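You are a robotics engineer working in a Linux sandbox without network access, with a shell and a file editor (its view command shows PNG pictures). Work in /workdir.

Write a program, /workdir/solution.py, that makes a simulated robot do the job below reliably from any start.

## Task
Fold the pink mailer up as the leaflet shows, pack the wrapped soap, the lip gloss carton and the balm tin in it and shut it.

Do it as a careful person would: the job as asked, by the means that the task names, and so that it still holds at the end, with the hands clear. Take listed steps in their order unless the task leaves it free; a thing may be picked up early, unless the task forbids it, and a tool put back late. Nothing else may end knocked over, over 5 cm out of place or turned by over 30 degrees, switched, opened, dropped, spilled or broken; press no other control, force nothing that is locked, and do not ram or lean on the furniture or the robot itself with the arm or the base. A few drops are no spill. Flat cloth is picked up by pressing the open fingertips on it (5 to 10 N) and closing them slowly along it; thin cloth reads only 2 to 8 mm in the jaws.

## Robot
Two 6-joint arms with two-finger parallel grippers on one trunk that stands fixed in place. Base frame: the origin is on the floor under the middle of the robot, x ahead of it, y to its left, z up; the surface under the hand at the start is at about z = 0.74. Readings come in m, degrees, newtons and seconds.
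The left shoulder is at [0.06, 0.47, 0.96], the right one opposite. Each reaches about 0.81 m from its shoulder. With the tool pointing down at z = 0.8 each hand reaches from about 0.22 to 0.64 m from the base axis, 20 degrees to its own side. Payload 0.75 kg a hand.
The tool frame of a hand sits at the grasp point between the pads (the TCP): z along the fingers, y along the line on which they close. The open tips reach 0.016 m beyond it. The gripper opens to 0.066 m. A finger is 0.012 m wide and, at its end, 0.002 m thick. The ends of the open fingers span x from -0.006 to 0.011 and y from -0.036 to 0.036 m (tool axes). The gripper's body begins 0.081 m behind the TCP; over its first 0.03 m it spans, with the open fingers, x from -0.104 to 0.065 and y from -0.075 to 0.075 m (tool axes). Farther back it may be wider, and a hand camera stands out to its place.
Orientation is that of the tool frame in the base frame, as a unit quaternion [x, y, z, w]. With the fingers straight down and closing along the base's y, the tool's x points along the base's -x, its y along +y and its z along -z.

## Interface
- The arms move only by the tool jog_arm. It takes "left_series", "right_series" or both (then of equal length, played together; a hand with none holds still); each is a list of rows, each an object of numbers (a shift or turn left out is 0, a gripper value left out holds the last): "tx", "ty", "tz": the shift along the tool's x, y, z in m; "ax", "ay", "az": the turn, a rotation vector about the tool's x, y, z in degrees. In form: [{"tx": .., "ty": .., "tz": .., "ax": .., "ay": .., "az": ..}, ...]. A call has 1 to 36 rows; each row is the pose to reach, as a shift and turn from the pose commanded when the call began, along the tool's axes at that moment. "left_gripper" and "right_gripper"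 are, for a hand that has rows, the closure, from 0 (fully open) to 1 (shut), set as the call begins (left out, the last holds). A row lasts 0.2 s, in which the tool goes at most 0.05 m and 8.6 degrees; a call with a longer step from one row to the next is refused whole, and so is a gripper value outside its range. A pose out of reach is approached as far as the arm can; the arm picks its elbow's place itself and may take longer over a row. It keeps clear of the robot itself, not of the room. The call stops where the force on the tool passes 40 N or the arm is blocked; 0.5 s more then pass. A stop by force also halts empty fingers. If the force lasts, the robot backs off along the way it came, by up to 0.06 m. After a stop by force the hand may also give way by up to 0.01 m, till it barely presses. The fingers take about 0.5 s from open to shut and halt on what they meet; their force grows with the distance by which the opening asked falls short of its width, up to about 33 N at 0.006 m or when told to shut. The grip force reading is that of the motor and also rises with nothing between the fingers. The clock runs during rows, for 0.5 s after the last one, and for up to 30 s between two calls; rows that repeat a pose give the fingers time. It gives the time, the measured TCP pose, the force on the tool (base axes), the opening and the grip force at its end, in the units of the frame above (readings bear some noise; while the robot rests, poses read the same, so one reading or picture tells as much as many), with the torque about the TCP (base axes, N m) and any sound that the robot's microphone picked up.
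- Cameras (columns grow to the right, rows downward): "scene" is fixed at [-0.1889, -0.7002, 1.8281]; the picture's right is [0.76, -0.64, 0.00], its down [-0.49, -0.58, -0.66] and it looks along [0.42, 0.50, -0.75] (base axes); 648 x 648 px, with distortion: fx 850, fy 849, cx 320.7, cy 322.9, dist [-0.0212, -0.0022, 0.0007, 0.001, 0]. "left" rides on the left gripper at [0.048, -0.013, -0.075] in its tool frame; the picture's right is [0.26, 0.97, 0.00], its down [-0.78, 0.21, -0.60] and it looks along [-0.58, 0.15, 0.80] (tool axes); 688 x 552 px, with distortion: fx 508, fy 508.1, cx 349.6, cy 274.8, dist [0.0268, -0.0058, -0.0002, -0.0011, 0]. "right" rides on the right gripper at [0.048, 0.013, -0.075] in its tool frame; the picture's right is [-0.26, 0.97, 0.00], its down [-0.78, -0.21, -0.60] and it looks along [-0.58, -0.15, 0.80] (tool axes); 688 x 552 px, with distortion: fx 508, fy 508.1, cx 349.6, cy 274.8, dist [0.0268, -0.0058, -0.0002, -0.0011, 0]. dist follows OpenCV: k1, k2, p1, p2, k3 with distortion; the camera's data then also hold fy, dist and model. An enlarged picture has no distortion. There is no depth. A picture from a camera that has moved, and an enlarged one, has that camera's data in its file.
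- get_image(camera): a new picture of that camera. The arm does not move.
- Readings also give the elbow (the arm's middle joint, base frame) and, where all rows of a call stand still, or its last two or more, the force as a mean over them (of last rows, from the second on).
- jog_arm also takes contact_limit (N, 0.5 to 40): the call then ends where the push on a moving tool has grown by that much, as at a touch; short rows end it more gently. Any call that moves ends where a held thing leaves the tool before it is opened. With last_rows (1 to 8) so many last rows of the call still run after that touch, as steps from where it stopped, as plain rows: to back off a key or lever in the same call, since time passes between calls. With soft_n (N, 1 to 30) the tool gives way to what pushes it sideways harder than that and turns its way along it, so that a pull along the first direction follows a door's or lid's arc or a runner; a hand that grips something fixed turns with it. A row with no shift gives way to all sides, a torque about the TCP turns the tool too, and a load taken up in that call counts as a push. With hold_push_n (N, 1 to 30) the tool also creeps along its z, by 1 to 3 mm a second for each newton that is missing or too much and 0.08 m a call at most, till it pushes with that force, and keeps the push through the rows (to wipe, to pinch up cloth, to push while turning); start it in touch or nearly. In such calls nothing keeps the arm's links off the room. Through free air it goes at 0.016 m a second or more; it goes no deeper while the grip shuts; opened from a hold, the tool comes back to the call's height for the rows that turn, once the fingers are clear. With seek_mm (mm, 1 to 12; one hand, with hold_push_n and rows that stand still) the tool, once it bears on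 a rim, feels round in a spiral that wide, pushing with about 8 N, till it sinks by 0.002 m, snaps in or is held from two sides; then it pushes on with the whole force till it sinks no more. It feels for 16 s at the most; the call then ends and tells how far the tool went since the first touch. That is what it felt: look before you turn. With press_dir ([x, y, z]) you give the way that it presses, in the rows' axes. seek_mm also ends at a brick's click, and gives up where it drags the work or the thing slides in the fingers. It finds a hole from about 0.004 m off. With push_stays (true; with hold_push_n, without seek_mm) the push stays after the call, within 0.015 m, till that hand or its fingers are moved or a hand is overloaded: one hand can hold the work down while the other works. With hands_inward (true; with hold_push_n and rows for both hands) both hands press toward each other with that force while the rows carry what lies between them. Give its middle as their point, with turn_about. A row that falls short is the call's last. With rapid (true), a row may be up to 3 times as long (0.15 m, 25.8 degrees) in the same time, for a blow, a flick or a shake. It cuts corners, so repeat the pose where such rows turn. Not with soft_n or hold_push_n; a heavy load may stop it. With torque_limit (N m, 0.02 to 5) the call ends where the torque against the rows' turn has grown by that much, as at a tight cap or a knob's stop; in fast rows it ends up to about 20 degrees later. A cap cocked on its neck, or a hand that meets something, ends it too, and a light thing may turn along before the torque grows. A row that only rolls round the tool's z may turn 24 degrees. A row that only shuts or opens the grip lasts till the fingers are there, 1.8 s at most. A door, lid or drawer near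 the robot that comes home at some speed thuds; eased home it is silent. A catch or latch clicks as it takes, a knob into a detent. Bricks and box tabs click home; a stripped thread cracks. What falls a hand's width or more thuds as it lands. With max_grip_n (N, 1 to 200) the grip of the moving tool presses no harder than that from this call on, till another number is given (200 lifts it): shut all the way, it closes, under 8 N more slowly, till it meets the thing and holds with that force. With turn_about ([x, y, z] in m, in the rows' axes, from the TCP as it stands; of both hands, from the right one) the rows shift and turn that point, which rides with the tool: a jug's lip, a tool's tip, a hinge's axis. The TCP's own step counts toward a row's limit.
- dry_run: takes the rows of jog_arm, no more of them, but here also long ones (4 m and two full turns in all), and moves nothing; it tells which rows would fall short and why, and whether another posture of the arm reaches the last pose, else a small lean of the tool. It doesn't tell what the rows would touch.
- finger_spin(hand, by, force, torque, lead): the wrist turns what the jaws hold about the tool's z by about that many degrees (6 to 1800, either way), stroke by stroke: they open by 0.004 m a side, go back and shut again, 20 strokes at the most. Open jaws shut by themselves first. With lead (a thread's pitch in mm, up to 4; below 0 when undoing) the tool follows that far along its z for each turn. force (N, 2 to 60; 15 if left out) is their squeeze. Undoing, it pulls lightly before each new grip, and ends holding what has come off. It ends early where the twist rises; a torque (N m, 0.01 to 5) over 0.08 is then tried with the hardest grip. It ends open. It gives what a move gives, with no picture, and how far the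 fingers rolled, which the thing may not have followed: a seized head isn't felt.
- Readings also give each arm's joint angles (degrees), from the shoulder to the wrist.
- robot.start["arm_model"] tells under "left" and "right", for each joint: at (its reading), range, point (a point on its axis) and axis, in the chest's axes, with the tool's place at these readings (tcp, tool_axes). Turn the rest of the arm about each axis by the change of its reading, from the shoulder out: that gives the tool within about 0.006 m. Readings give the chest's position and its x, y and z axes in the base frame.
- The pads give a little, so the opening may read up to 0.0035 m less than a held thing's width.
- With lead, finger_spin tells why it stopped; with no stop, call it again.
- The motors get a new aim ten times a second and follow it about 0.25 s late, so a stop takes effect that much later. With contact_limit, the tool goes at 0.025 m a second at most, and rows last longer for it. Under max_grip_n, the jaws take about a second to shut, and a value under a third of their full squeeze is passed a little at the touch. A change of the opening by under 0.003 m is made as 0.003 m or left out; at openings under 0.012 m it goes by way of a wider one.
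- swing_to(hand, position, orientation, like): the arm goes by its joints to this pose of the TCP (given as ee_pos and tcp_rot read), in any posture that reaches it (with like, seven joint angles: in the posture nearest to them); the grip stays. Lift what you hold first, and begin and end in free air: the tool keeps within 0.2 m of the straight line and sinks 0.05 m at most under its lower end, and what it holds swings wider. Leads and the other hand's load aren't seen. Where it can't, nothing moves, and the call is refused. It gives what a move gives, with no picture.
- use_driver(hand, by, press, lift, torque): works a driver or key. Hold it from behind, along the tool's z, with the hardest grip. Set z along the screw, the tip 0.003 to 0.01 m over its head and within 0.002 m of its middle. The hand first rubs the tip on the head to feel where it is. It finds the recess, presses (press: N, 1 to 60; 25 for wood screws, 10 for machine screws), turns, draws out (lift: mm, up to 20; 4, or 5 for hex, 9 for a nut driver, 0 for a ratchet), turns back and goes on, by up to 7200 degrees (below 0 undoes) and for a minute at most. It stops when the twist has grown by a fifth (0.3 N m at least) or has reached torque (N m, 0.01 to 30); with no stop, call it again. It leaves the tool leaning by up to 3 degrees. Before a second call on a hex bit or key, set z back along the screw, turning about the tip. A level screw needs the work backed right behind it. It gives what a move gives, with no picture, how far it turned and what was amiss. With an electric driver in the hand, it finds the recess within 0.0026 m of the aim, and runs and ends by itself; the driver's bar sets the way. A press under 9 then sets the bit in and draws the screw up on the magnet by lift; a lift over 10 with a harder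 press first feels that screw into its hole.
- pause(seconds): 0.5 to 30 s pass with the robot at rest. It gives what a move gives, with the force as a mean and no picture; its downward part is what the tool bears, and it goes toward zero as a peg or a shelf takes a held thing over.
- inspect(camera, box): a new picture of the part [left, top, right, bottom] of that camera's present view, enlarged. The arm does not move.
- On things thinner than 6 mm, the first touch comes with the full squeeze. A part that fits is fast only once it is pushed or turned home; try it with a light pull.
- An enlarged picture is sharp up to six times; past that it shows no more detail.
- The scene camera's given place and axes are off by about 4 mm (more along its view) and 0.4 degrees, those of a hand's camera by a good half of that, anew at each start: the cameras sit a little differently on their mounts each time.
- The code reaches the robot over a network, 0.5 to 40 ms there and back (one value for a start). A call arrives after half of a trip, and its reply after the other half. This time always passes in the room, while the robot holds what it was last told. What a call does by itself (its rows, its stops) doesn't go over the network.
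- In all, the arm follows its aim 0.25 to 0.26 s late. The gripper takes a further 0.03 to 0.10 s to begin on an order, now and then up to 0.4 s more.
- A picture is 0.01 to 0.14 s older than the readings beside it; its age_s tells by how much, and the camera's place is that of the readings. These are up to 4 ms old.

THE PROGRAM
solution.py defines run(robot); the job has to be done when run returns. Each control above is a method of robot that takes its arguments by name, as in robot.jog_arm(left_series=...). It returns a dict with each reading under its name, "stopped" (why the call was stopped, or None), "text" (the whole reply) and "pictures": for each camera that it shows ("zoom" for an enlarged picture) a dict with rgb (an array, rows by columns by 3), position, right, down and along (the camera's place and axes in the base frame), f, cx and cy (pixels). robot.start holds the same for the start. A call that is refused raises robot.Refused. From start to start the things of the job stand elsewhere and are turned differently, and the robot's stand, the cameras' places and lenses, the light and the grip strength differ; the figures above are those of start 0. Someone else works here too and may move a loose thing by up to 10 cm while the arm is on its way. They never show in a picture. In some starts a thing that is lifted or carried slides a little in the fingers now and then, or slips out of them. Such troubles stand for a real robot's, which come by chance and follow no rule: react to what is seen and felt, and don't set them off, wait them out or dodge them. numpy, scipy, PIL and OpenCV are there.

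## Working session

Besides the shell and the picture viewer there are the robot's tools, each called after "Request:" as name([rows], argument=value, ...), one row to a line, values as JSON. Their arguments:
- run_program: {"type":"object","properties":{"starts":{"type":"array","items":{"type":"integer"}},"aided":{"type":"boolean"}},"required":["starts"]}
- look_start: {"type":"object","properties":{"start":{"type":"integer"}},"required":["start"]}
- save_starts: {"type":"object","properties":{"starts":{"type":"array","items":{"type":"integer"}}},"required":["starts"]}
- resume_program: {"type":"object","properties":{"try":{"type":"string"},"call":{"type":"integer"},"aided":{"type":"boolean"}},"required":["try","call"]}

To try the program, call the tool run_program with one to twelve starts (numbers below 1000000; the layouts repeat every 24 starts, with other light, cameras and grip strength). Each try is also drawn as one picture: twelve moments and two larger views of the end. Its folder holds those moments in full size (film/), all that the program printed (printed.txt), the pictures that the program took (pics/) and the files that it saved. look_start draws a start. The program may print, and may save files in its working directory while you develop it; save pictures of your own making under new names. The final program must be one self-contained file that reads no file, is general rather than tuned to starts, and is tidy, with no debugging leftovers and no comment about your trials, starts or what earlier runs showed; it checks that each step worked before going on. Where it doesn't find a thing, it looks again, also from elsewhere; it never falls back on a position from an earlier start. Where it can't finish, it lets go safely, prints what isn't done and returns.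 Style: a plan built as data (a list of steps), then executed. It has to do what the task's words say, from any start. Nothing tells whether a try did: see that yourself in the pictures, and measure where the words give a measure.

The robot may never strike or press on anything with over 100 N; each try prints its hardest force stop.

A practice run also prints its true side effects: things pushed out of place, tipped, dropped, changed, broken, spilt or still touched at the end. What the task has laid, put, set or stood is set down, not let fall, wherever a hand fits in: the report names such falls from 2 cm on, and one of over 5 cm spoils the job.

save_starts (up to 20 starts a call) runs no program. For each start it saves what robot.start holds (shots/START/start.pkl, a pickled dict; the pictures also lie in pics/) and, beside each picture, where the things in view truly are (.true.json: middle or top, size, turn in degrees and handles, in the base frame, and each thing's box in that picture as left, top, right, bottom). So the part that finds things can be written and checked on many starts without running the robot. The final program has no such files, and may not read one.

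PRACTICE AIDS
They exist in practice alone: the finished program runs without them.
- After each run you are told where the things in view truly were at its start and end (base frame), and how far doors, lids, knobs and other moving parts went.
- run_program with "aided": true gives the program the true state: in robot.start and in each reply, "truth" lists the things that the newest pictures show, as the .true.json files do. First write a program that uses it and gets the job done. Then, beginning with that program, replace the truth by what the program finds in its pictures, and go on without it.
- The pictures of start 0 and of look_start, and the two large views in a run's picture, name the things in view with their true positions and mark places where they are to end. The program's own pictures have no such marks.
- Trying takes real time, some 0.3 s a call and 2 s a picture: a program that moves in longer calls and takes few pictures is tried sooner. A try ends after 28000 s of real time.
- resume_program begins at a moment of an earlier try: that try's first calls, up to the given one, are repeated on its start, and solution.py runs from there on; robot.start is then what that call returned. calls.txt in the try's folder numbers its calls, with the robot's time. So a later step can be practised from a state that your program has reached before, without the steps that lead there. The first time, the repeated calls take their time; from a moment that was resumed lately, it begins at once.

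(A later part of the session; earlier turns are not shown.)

```bash
cd /workdir; cat src/30_camera.py src/40_blank.py src/45_mailer.py src/47_ways.py src/50_survey.py src/55_job.py
```

```text
# ---------------------------------------------------------------- cameras

def camera_pose(picture):
    R = np.column_stack([picture["right"], picture["down"], picture["along"]])
    return pose(Rotation.from_matrix(R).as_matrix(), picture["position"])


def pixels(picture, points):
    """Where points, given in the camera's axes, lie in the picture."""
    depth = np.maximum(points[..., 2], 1e-3)
    x, y = points[..., 0] / depth, points[..., 1] / depth
    if picture.get("dist") is not None:
        k1, k2, p1, p2, _ = picture["dist"]
        r2 = np.minimum(x * x + y * y, 2)
        gain = 1 + k1 * r2 + k2 * r2 * r2
        x, y = (x * gain + 2 * p1 * x * y + p2 * (r2 + 2 * x * x),
                y * gain + p1 * (r2 + 2 * y * y) + 2 * p2 * x * y)
    return np.stack([picture["cx"] + picture["f"] * x, picture["cy"] + picture.get("fy", picture["f"]) * y], -1)


def sample(image, at):
    at = np.clip(at, -1e4, 1e4).astype(np.float32)
    return cv2.remap(image, at[..., 0], at[..., 1], cv2.INTER_LINEAR, borderMode=cv2.BORDER_REPLICATE)


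def in_view(picture, at, border=3):
    height, width = picture["rgb"].shape[:2]
    return (at[..., 0] > border) & (at[..., 0] < width - 1 - border) & \
        (at[..., 1] > border) & (at[..., 1] < height - 1 - border)


def edge_normals(picture, T, points, along, inside):
    """Picture places of edge points and the normals there that lead away from the inside points."""
    at = pixels(picture, apply(T, points))
    tangent = pixels(picture, apply(T, points + 1e-4 * along)) - at
    normal = tangent[:, ::-1] * (1, -1) / (np.linalg.norm(tangent, axis=1, keepdims=True) + 1e-12)
    return at, normal * np.sign(((at - pixels(picture, apply(T, inside))) * normal).sum(1, keepdims=True))


def finger_outline():
    """Points, directions and inner points of the open fingers' ends as the hand's camera sees them."""
    points, along = [], []
    for side in (-1, 1):
        for share, back in zip(np.linspace(0.15, 0.85, 8), np.linspace(2, 16, 8)):
            points += [(8.05 - 9.67 * share, side * 33, 15.9),
                       (-1.62 - 0.352 * back, side * (33 + 0.095 * back), 15.9 - back),
                       (8.05 + 0.209 * back, side * (35.9 + 0.408 * back), 15.9 - back)]
            along += [(1, 0, 0), (-0.352, side * 0.095, -1), (0.209, side * 0.408, -1)]
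    points = np.array(points) * MM
    return points, np.array(along, float), np.sign(points) * (0, 0.034, 0) + (0.002, 0, 0.006)


def fit_mount(pictures, camera):
    """The camera's pose in the tool frame, from where the open fingers show in its pictures."""
    points, along, inside = finger_outline()
    greys = [cv2.GaussianBlur(p["rgb"].astype(np.float32).mean(2), (0, 0), 0.8) for p in pictures]
    x = np.zeros(6)
    for span in (40, 25, 12, 6, 3):
        at, normal = edge_normals(pictures[0], inv(camera @ twist(x)), points, along, inside)
        steps = np.arange(-span, span + 0.01, 0.25)
        rise = 0
        for grey in greys:
            profile = sample(grey, at[:, None] + steps[:, None] * normal[:, None])
            rise += ndimage.gaussian_filter1d(profile, 3, order=1) / (ndimage.minimum_filter1d(profile, 25) + 40)
        seen = at + steps[rise.argmax(1), None] * normal

        def misses(x):
            across = ((pixels(pictures[0], apply(inv(camera @ twist(x)), points)) - seen) * normal).sum(1)
            return np.r_[soften(across / max(span / 6, 0.5)), x[:3] / 0.0025, x[3:] / 0.004]
        x = least_squares(misses, x, x_scale=0.003).x
    return camera @ twist(x)


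def pink_map(picture):
    """A picture that is positive on the pink card, and the brightness as a share of the card's."""
    if "pink" not in picture:
        smooth = cv2.GaussianBlur(picture["rgb"].astype(np.float32), (0, 0), 0.8) + 8
        red, green, blue = np.moveaxis(smooth, 2, 0)
        hue, light = np.log(blue / green) + 0.9 * np.log(red / green), smooth.max(2)
        lit = light > 0.35 * np.percentile(light, 80)
        wood = min(np.percentile(hue[lit], 15), -0.12)
        rosy = lit & (hue > max(wood + 0.3, 0.05))
        card = np.median(hue[rosy]) if rosy.sum() > 500 else 0.27
        light /= np.median(light[rosy]) if rosy.sum() > 500 else 200
        picture["hue"] = ((hue - wood) / (card - wood)).astype(np.float32)
        picture["light"] = light
        picture["pink"] = np.minimum(picture["hue"] - 0.6, light - 0.55).astype(np.float32)
    return picture["pink"], picture["light"]


# ---------------------------------------------------------------- the flat blank
# The mailer's frame lies on the table under the middle of its floor: x (u) runs to the
# right along the front wall, y (v) toward the lid.

CARD = 3 * MM
HALF_OUTLINE = np.array([
    (0, -111), (6, -113), (9.5, -117), (11, -122), (90.6, -122), (90.6, -120.4), (120, -118.4), (145, -104.8),
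    (145, -66.4), (141.4, -62.4), (141.4, -60.5), (156.4, -60.5), (156.4, -56.4), (224.4, -53.2), (224.4, -42),
    (227.5, -40), (227.5, -22), (224.4, -20), (224.4, 20), (227.5, 22), (227.5, 40), (224.4, 42), (224.4, 53.2),
    (156.4, 56.4), (156.4, 60.5), (141.4, 60.5), (141.4, 62.4), (145, 66.4), (145, 104.4), (120, 118.2),
    (90.6, 120.2), (90.6, 122.6), (82, 122.6), (82, 125), (91, 126.6), (100, 131), (108.4, 137), (116.4, 144.6),
    (124.4, 154.4), (130.4, 162.6), (136, 173), (136, 211.6), (82, 230), (82, 237.2), (77.4, 237.2), (77.4, 273),
    (75.4, 281.6), (70.4, 288.8), (63.6, 293), (57, 294), (0, 294)]) * MM
OUTLINE = np.vstack([HALF_OUTLINE[:-1], (HALF_OUTLINE * (-1, 1))[:0:-1]])
SLOTS = [(np.array([(-2.3, -12.3), (-2.3, 12.3), (2.3, 12.3), (2.3, -12.3)]) + (u, v)) * MM
         for u in (-86.9, 86.9) for v in (-31, 31)]


def along_polygon(polygon, step, shortest=4 * MM):
    """Points spread over a polygon's sides, and the sides' directions."""
    points, along = [], []
    for a, b in zip(polygon, np.roll(polygon, -1, 0)):
        length = np.linalg.norm(b - a)
        if length >= shortest:
            count = max(1, int(length / step))
            points += [a + (b - a) * (k + 0.5) / count for k in range(count)]
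            along += [(b - a) / length] * count
    return np.array(points), np.array(along)


def blank_edges():
    parts = [along_polygon(OUTLINE, 4 * MM)] + [along_polygon(slot, 8 * MM) for slot in SLOTS]
    points, along = (np.vstack(rows) for rows in zip(*parts))
    points, along = np.insert(points, 2, CARD, 1), np.insert(along, 2, 0, 1)
    return points, along, points + np.cross(EZ, along) * MM


def match_blank(picture, T, span):
    """Find the blank's edges near where they would be with the blank at T in the camera's axes."""
    pink, light = pink_map(picture)
    points, along, inside = blank_edges()
    at, normal = edge_normals(picture, T, points, along, inside)
    steps = np.arange(-span, span + 0.01, 0.5 if span < 12 else 1)
    profile = sample(pink, at[:, None] + steps[:, None] * normal[:, None])
    leaves = (profile[:, :-1] > 0) & (profile[:, 1:] <= 0)
    where = steps[:-1] + (steps[1] - steps[0]) * profile[:, :-1] / np.where(leaves, -np.diff(profile), 1)
    if span > 8:
        leaves &= sample(light, at[:, None] + (where + 14)[..., None] * normal[:, None]) > 0.3
    nearest = np.arange(len(at)), np.where(leaves, abs(where), 1e9).argmin(1)
    found = leaves[nearest] & in_view(picture, at) & (apply(T, points)[:, 2] > 0.03)
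    return points[found], (at + where[nearest][:, None] * normal)[found], normal[found]


def blank_misses(picture, T, match):
    points, seen, normal = match
    return ((pixels(picture, apply(T, points)) - seen) * normal).sum(1)


def fit_blank(picture, guess, slack=(0.02, 0.1), spans=(70, 50, 35, 20, 10, 5, 3)):
    """The blank's pose in the camera's axes, and the edges that agree with it."""
    x = np.zeros(6)
    for span in spans:
        match = match_blank(picture, twist(x) @ guess, span)
        x = least_squares(lambda x: np.r_[soften(blank_misses(picture, twist(x) @ guess, match) / max(span / 6, 0.6)),
                                          x[:3] / slack[0], x[3:] / slack[1]],
                          x, max_nfev=15, x_scale=[0.01] * 3 + [0.05] * 3).x
    T = twist(x) @ guess
    good = abs(blank_misses(picture, T, match)) < 1.2
    return T, tuple(part[good] for part in match)


def table_view(picture, image, step=0.004, z=TABLE):
    """An image of a fixed camera, seen from straight above: rows along x, columns along y."""
    x, y = np.meshgrid(np.arange(0, 0.9, step), np.arange(-0.65, 0.7, step), indexing="ij")
    at = pixels(picture, apply(inv(camera_pose(picture)), np.stack([x, y, np.full_like(x, z)], -1)))
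    return sample(image, at), in_view(picture, at, 0), (0, -0.65)


def find_blank(picture):
    """The flat blank's pose on the table in the scene picture, and the share of it that shows."""
    step = 0.004
    pink, light = pink_map(picture)
    score = np.where(pink > 0, 1.0, np.where((picture["hue"] < 0.35) & (light > 0.4), -1.0, 0)).astype(np.float32)
    view, shown, corner = table_view(picture, score, step)
    view = cv2.copyMakeBorder(view * shown, 85, 85, 85, 85, cv2.BORDER_CONSTANT)
    best = (-1e9,)
    for yaw in range(-180, 180, 3):
        shape = np.zeros((171, 171), np.float32)
        corners = (OUTLINE @ turn(EZ, yaw)[:2, :2].T / step + 85)[:, ::-1]
        cv2.fillPoly(shape, [np.round(corners * 16).astype(np.int32)], 1, shift=4)
        fit = cv2.matchTemplate(view, 2 * shape - cv2.dilate(shape, np.ones((9, 9))), cv2.TM_CCORR) / shape.sum()
        row, column = np.unravel_index(fit.argmax(), fit.shape)
        best = max(best, (fit.max(), corner[0] + row * step, corner[1] + column * step, yaw))
    x, seeing = np.array(best[1:]), inv(camera_pose(picture))
    for span in (10, 6, 4, 3):
        match = match_blank(picture, seeing @ flat(*x, TABLE), span)
        if len(match[0]) < 30:
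            return flat(*x, TABLE), 0.0
        x = least_squares(lambda x: soften(blank_misses(picture, seeing @ flat(*x, TABLE), match)),
                          x, x_scale=(0.01, 0.01, 3)).x
    return flat(*x, TABLE), (abs(blank_misses(picture, seeing @ flat(*x, TABLE), match)) < 1.5).sum() / len(blank_edges()[0])


def calibrate(arms, views, guess):
    """Joint offsets of both arms and the blank's pose, from hand pictures of the flat blank.

    A view is an arm, its joint readings, and the blank's pose in that camera with its edges."""
    start = np.r_[guess[:2, 3], yaw_of(guess), TABLE]

    def misses(x, floor):
        out = [(x[:4] - start) / (0.012, 0.012, 1.5, 0.002), (x[4:].reshape(2, 6) / (2, 1.5, 1.5, 4, 4, 4)).ravel()]
        for arm, readings, seen, match in views:
            offset = x[4:10] if arm.name == "left" else x[10:]
            error = inv(seen) @ inv(arm.tool(readings + offset) @ arm.camera) @ flat(*x[:4])
            points = match[0]
            middle = points.mean(0)
            out.append(soften(np.r_[(apply(error, middle) - middle) / 0.0012, rotvec(error) / 0.004] / floor) * floor)
        return np.concatenate(out)
    x = np.r_[start, arms["left"].offset, arms["right"].offset]
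    for floor in (20, 4, 2):
        x = least_squares(misses, x, args=(floor,), x_scale=np.r_[0.01, 0.01, 1, 0.01, np.ones(12)]).x
    spread = np.sqrt(np.mean(misses(x, 2)[16:] ** 2))
    return flat(*x[:4]), {"left": x[4:10], "right": x[10:]}, spread


# ---------------------------------------------------------------- the mailer's panels

def both_halves(half):
    return half + [(-u, v) for u, v in half[::-1] if u]


def panel_table():
    """For each panel: its parent, a point of its crease, the way out from it, and its outline (mm, laid flat)."""
    table = {
        "floor": (None, (0, 0), (0, 0), both_halves([(94, -59.5), (94, 59.5)])),
        "front wall": ("floor", (0, -59.5), (0, -1),
                       both_halves([(0, -111), (6, -113), (9.5, -117), (11, -122), (90.6, -122), (90.6, -59.5)])),
        "back wall": ("floor", (0, 59.5), (0, 1), both_halves([(90.6, 59.5), (90.6, 122.5), (82, 122.5)])),
        "lid": ("back wall", (0, 122.5), (0, 1), both_halves([(82, 122.5), (82, 230), (82, 237), (77.4, 237)])),
        "tuck flap": ("lid", (0, 237), (0, 1), both_halves(
            [(77.4, 237), (77.4, 273), (75.4, 281.6), (70.4, 288.8), (63.6, 293), (57, 294)]))}
    ear = [(90.6, 62.4), (141.4, 62.4), (145, 66.4), (145, 104.6), (120, 118.3), (90.6, 120.3)]
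    for side, sense in (("left", -1), ("right", 1)):
        for name, parent, crease, outline in (
                ("front ear", "front wall", 90.6, [(u, -v) for u, v in ear[::-1]]),
                ("back ear", "back wall", 90.6, ear),
                ("outer wall", "floor", 94, [(94, -60.5), (157, -60.5), (157, -56.4), (157, 56.4), (157, 60.5), (94, 60.5)]),
                ("wall top", side + " outer wall", 157, [(157, -56.4), (164, -56.1), (164, 56.1), (157, 56.4)]),
                ("inner wall", side + " wall top", 164, [
                    (164, -56.1), (224.4, -53.2), (224.4, -42), (227.5, -40), (227.5, -22), (224.4, -20), (224.4, 20),
                    (227.5, 22), (227.5, 40), (224.4, 42), (224.4, 53.2), (164, 56.1)]),
                ("lid wing", "lid", 82, [(82, 125), (91, 126.6), (100, 131), (108.4, 137), (116.4, 144.6), (124.4, 154.4),
                                         (130.4, 162.6), (136, 173), (136, 211.6), (82, 230)])):
            table[f"{side} {name}"] = (parent, (sense * crease, 0), (sense, 0), [(sense * u, v) for u, v in outline[::sense]])
    return {name: (parent, np.array([*point, 1.5]) * MM, np.array([*out, 0.0]), np.array(outline) * MM)
            for name, (parent, point, out, outline) in table.items()}


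PANELS = panel_table()


def panel_poses(angles):
    """For each panel, the pose that takes it from the flat blank to its folded place."""
    poses = {}
    for name, (parent, point, out, _) in PANELS.items():
        if parent is None:
            poses[name] = np.eye(4)
        else:
            R = turn(np.cross(out, EZ), angles.get(name, 0.0))
            poses[name] = poses[parent] @ pose(R, point - R @ point)
    return poses


# ---------------------------------------------------------------- ways through free air

STAND_X, STAND_Z, BOARD_Y, BOARD_Z, CLEARANCE = 0.18, 0.83, -0.02, 0.765, 0.025
PANEL_SIDES = {name: ConvexHull(panel[3]).equations for name, panel in PANELS.items()}


def parked(name):
    return pose(facing(0, 0), (0.32, 0.47 if name == "left" else -0.42, 1.0))


def free_bounds(blank):
    """How far ahead and aside the room counts as free; the leaflet stands behind the blank."""
    return max(0.585, blank[0, 3] + 0.275), max(0.65, blank[1, 3] + 0.53)


def room_gap(arm, balls, bounds):
    """The gap between an arm's balls and the robot's stand, its shoulder and the bounds of the room."""
    x, y, z, radius = np.moveaxis(balls, -1, 0)
    shoulder = np.hypot(x - arm.shoulder[0], y - arm.shoulder[1]) - 0.085
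    shoulder[..., 1 - FOREARM_BALLS:] = 1
    gaps = np.maximum(x - STAND_X, z - STAND_Z), shoulder, bounds[0] + 0.25 * (z - TABLE) - x, bounds[1] - abs(y)
    return (np.min(gaps, 0) - radius).min(-1)


def work_gap(balls, panels, others):
    """The gap between balls and the table, the board, the mailer's panels and other balls."""
    centres, radius = balls[..., :3], balls[..., 3]
    gaps = [centres[..., 2] - TABLE, np.maximum(centres[..., 1] - BOARD_Y, centres[..., 2] - BOARD_Z),
            (np.linalg.norm(centres[..., None, :] - others[:, :3], axis=-1) - others[:, 3]).min(-1)]
    for name, T in panels.items():
        points, sides = apply(inv(T), centres), PANEL_SIDES[name]
        beside = np.maximum((points[..., :2] @ sides[:, :2].T + sides[:, 2]).max(-1), 0)
        gaps.append(np.hypot(beside, points[..., 2] - CARD / 2) - CARD / 2)
    return (np.min(gaps, 0) - radius).min(-1)


def find_way(arm, goal, gap, middle):
    """Poses that lead a hand to a goal by even turns of its joints, as clear as the way's ends allow.

    The gap is a function of rows of joint angles; detours lead up and away from the given middle."""
    ends, stops = [arm.tool(arm.aim), goal], [parked(arm.name)]
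    for T in ends:
        away = unit((T[:3, 3] - middle) * (1, 1, 0) + 1e-6)
        upright = facing(np.degrees(np.arctan2(*(T[:3, 3] - arm.shoulder)[1::-1])), 0)
        upright = upright @ turn(EZ, yaw_of(upright.T @ T[:3, :3]))
        for draw, out in ((0, 0), (0.04, 0), (0.08, 0), (0.03, 0.05)):
            for rise, share in ((0, 0), (0.05, 0), (0.11, 0), (0.11, 0.5), (0.19, 0), (0.19, 0.7)):
                place = T[:3, 3] - draw * T[:3, 2] + out * away + rise * EZ
                stops.append(pose(blend(T, pose(upright), share)[:3, :3], place))
    stops = ends + [T for T in stops if arm.margin(T) > 6 and arm.solve(T)[2] < 150]
    joints = np.array([arm.aim] + [arm.solve(T) for T in stops[1:]])
    lengths = np.linalg.norm((joints[:, None] - joints) * (7, 7, 6, 2.5, 3.5, 1.5), axis=2) * MM
    costs, tested, at_ends = lengths + 0.03, np.zeros(lengths.shape, bool), gap(joints[:2])
    for _ in range(300):
        before, way = dijkstra(costs, indices=0, return_predecessors=True)[1], [1]
        while way[0]:
            way.insert(0, before[way[0]])
        legs = [leg for leg in zip(way, way[1:]) if not tested[leg]]
        if not legs:
            break
        for i, j in legs:
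            rows = np.linspace(joints[i], joints[j], int(lengths[i, j] / 0.02) + 3)
            places = np.array([arm.tool(q)[:3, 3] for q in rows])
            allowed = [at + 0.2 * np.linalg.norm(places - T[:3, 3], axis=1) for at, T in zip(at_ends, ends)]
            lack = np.maximum(np.minimum(CLEARANCE, np.min(allowed, 0)) - gap(rows), 0).max()
            costs[i, j] += 15 * lack + 2500 * lack ** 2
            tested[i, j] = True
    return [stops[k] for k in way[1:]]
# ---------------------------------------------------------------- getting to know the place

def survey_poses(arm, blank, count=6):
    """Poses of varied joint angles from which a hand's camera sees the flat blank, in the order of a short tour."""
    def roomy(T):
        if arm.margin(T) < 8 or arm.solve(T)[2] > 142:
            return False
        balls = arm.body(arm.solve(T)) - (0, 0, 0.03, 0)
        return room_gap(arm, balls, free_bounds(blank)) > 0.03 and (balls[:, 2] - balls[:, 3]).min() > TABLE + 0.04

    def distance(q, others):
        return min(np.linalg.norm((q - other) * (1.5, 1.5, 1.5, 1, 1.5, 0.5)) for other in others)
    options, chance = [], np.random.default_rng(0)
    for _ in range(3000):
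        u, v, swing, tilt, roll, away = chance.uniform((-0.09, -0.04, -50, 0, -100, 0.21), (0.09, 0.13, 50, 55, 100, 0.42))
        target = apply(blank, (u, v, 0))
        R = facing(np.degrees(np.arctan2(*(target - arm.shoulder)[1::-1])) + swing, tilt, roll)
        sight = R @ arm.camera[:3, 2]
        T = pose(R, target - away * sight - R @ arm.camera[:3, 3])
        if sight[2] < -0.6 and roomy(T) and abs(arm.solve(T)[3]) < 75:
            options.append((arm.solve(T), away))
    tour, chosen = [arm.solve(parked(arm.name))], [np.mean([q for q, _ in options], 0)] if options else []
    for _ in range(min(count, len(options))):
        chosen.append(max(options, key=lambda option: distance(option[0], chosen) / option[1] ** 1.5)[0])
    chosen = chosen[1:]
    while chosen:
        tour.append(chosen.pop(int(np.argmin([distance(q, tour[-1:]) for q in chosen]))))
    return [arm.tool(q) for q in tour[1:]]


def survey(rig):
    """Find the flat blank and calibrate both arms and their cameras on it."""
    rig.anchor()
    rig.glide({name: parked(name) for name in HANDS})
    scene = rig.picture("scene")
    blank, share = find_blank(scene)
    if share < 0.2:
        raise Trouble("the flat mailer was not found")
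    views = []
    for name, arm in rig.arms.items():
        pictures, error = [], np.eye(4)
        for T in survey_poses(arm, blank):
            rig.glide({name: T})
            picture = rig.picture(name)
            seen, match = fit_blank(picture, inv(arm.tool() @ arm.camera) @ blank)
            pictures.append(picture)
            if len(match[0]) > 60:
                views.append((arm, arm.joints - arm.offset, seen, match))
        arm.camera = fit_mount(pictures, arm.camera)
        rig.glide({name: parked(name)})
    blank, offsets, spread = calibrate(rig.arms, views, blank)
    for name, arm in rig.arms.items():
        change = offsets[name] - arm.offset
        arm.offset, arm.aim, arm.joints = offsets[name], arm.aim + change, arm.joints + change
    return blank, scene, views, spread


# ---------------------------------------------------------------- poses at the mailer
# From here on, places on the mailer are given in mm in its own frame.

def between(x, table):
    """A row of a table, interpolated at x in its first column."""
    table = np.array(table, float)
    return [np.interp(x, table[:, 0], column) for column in table.T[1:]]


def tip_corners(finger, opening):
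    return np.array([(x, side * (opening / 2 + y), TIP_Z) for x in (-0.0016, 0.008) for y in (0, 0.0025)
                     for side in ((finger,) if finger else (-1, 1))])


def fingertip(point, R, finger=0, opening=0.0, toward=-EZ):
    """The tool pose in which a fingertip, coming in the given direction, just touches a point."""
    corners = tip_corners(finger, opening * MM)
    middle = corners.mean(0)
    return pose(R, np.array(point) * MM - R @ middle - toward * ((corners - middle) @ R.T @ toward).max())


def pushing(panel, angles, spot, R, finger=0, opening=0.0, gap=0.0):
    """The tool pose with a fingertip on a panel's outer face, and the way that it pushes."""
    T = panel_poses(angles)[panel]
    return fingertip(apply(T, np.array([*spot, -gap]) * MM) / MM, R, finger, opening, T[:3, 2]), T[:3, 2]


def pinching(panel, angles, along, height, roll, lean=0.0):
    """The tool pose with a panel between the jaws, their tips at a height above its crease."""
    _, point, out, _ = PANELS[panel]
    R = turn(EZ, lean) @ facing(np.degrees(np.arctan2(-out[1], -out[0])), 90, roll)
    tips = point + (out * height + abs(out[[1, 0, 2]]) * along) * MM
    return panel_poses(angles)[panel] @ pose(R, tips - R @ tip(0))


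def rocked(degrees):
    """The mailer's pose when it is tipped back about the crease of its back wall."""
    R, point = turn(EX, -degrees), np.array([0, 0.0595, 0])
    return pose(R, point - R @ point)


def up(mm):
    return shift(z=mm * MM)


def back(T, mm):
    """A tool pose drawn back along the fingers."""
    return T @ shift(z=-mm * MM)


class Job:
    """The rig, what is known of the mailer, and moves given in the mailer's frame."""

    def __init__(self, rig, blank):
        self.rig, self.box, self.rock = rig, blank, 0.0
        self.bounds = free_bounds(blank)
        self.angles = {name: 0.0 for name in PANELS if name != "floor"}

    def place(self, station):
        return shift(-np.clip(0.625 - self.bounds[0], 0, 0.025)) @ flat(*station, self.box[2, 3])

    def ease(self, hand, poses, box=None):
        """How well a hand gets to poses: its least margin, in degrees to the joints' limits or in mm to the room."""
        arm, box = self.rig.arms[hand], self.box if box is None else box
        margin = min(arm.margin(box @ T) for T in poses)
        if margin < 0:
            return margin
        joints = np.array([arm.solve(box @ T) for T in poses])
        return min(margin, 162 - joints[:, 2].max(), room_gap(arm, np.array([*map(arm.body, joints)]), self.bounds).min() / MM + 12)

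    def check_grip(self, hand, thing, least=0.8, most=7):
        if not least < self.rig.arms[hand].opening / MM < most:
            raise Trouble(f"the {hand} hand has no hold of the {thing}")

    def look_closely(self, hand):
        """Refine the flat blank's place with a hand's camera."""
        arm, picture = self.rig.arms[hand], self.rig.picture(hand)
        camera = arm.tool() @ arm.camera
        seen, match = fit_blank(picture, inv(camera) @ self.box, slack=(0.003, 0.01), spans=(35, 20, 10, 5, 3))
        if len(match[0]) > 25:
            middle = match[0].mean(0)
            self.box = self.box @ shift((apply(inv(self.box) @ camera @ seen, middle) - middle)[0])

    def confirm(self):
        pass

    def at(self, hand):
        arm = self.rig.arms[hand]
        return inv(self.box) @ arm.tool(arm.aim)

    def bearing(self, hand, u=0, v=0):
        """The heading from a hand's shoulder to a place."""
        way = apply(self.box, (u * MM, v * MM, 0)) - self.rig.arms[hand].shoulder
        return np.degrees(np.arctan2(way[1], way[0])) - yaw_of(self.box)

    def panels(self):
        return {name: self.box @ rocked(self.rock) @ T for name, T in panel_poses(self.angles).items()}

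    def travel(self, hand, goal, opening=None):
        """Take a hand through free air to a pose in the base frame."""
        def gap(rows):
            balls = np.array([arm.body(q, width) for q in rows])
            return np.minimum(room_gap(arm, balls, self.bounds), work_gap(balls, panels, other.body(other.aim, other.opening)))
        arm, other, panels = self.rig.arms[hand], self.rig.arms[OTHER[hand]], self.panels()
        width = arm.opening if opening is None else opening * MM
        self.rig.reach(hand, goal)
        if not self.rig.glide({hand: find_way(arm, goal, gap, self.box[:3, 3])}, jaws={} if opening is None else {hand: width}):
            raise Trouble(f"the {hand} hand was stopped on its way")

    def go(self, hand, T, opening=None):
        self.travel(hand, self.box @ T, opening)

    def move(self, ways, forces=None, **options):
        forces = {hand: np.broadcast_to(rows, (len(ways[hand]), 3)) @ self.box[:3, :3].T for hand, rows in (forces or {}).items()}
        return self.rig.line({hand: [self.box @ T for T in way] for hand, way in ways.items()}, forces=forces, **options)

    def line(self, hand, *poses, forces=None, opening=None, **options):
        jaws = {} if opening is None else {hand: opening * MM}
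        return self.move({hand: poses}, None if forces is None else {hand: forces}, jaws=jaws, **options)

    def jaws(self, hand, opening, **options):
        return self.rig.jaws({hand: opening * MM}, **options)

    def push_through(self, hand, contacts, force, speed=0.07):
        """Follow contacts (a pose and the way that it pushes), allowing for the card's force."""
        return self.line(hand, *[T for T, _ in contacts], forces=[way * force for _, way in contacts], speed=speed)

    def hold_down(self, hand, spot, R, force):
        """Pin the mailer to the table with shut fingers."""
        self.go(hand, fingertip((*spot, 40), R), opening=0)
        self.line(hand, fingertip((*spot, 9), R), free=True)
        self.line(hand, fingertip((*spot, -1), R), speed=0.02)
        self.rig.press({hand: force})

    def let_up(self, hand, height=30):
        self.line(hand, up(4) @ self.at(hand), up(height) @ self.at(hand), forces=np.zeros(3), speed=0.12)

    def grip(self, hand, force):
        """Shut the jaws until they stand still, and tell their opening."""
        arm, before = self.rig.arms[hand], np.inf
        while before - arm.opening > MM:
            before = arm.opening
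            self.jaws(hand, 0, max_grip_n=force, wait=4)
        return arm.opening / MM

    def park(self, *hands):
        for hand in hands:
            arm = self.rig.arms[hand]
            if apart(arm.tool(arm.aim), parked(hand))[0] > 0.01:
                self.travel(hand, parked(hand))

    def wait(self, seconds):
        self.rig.note(self.rig.robot.pause(seconds=seconds))
```

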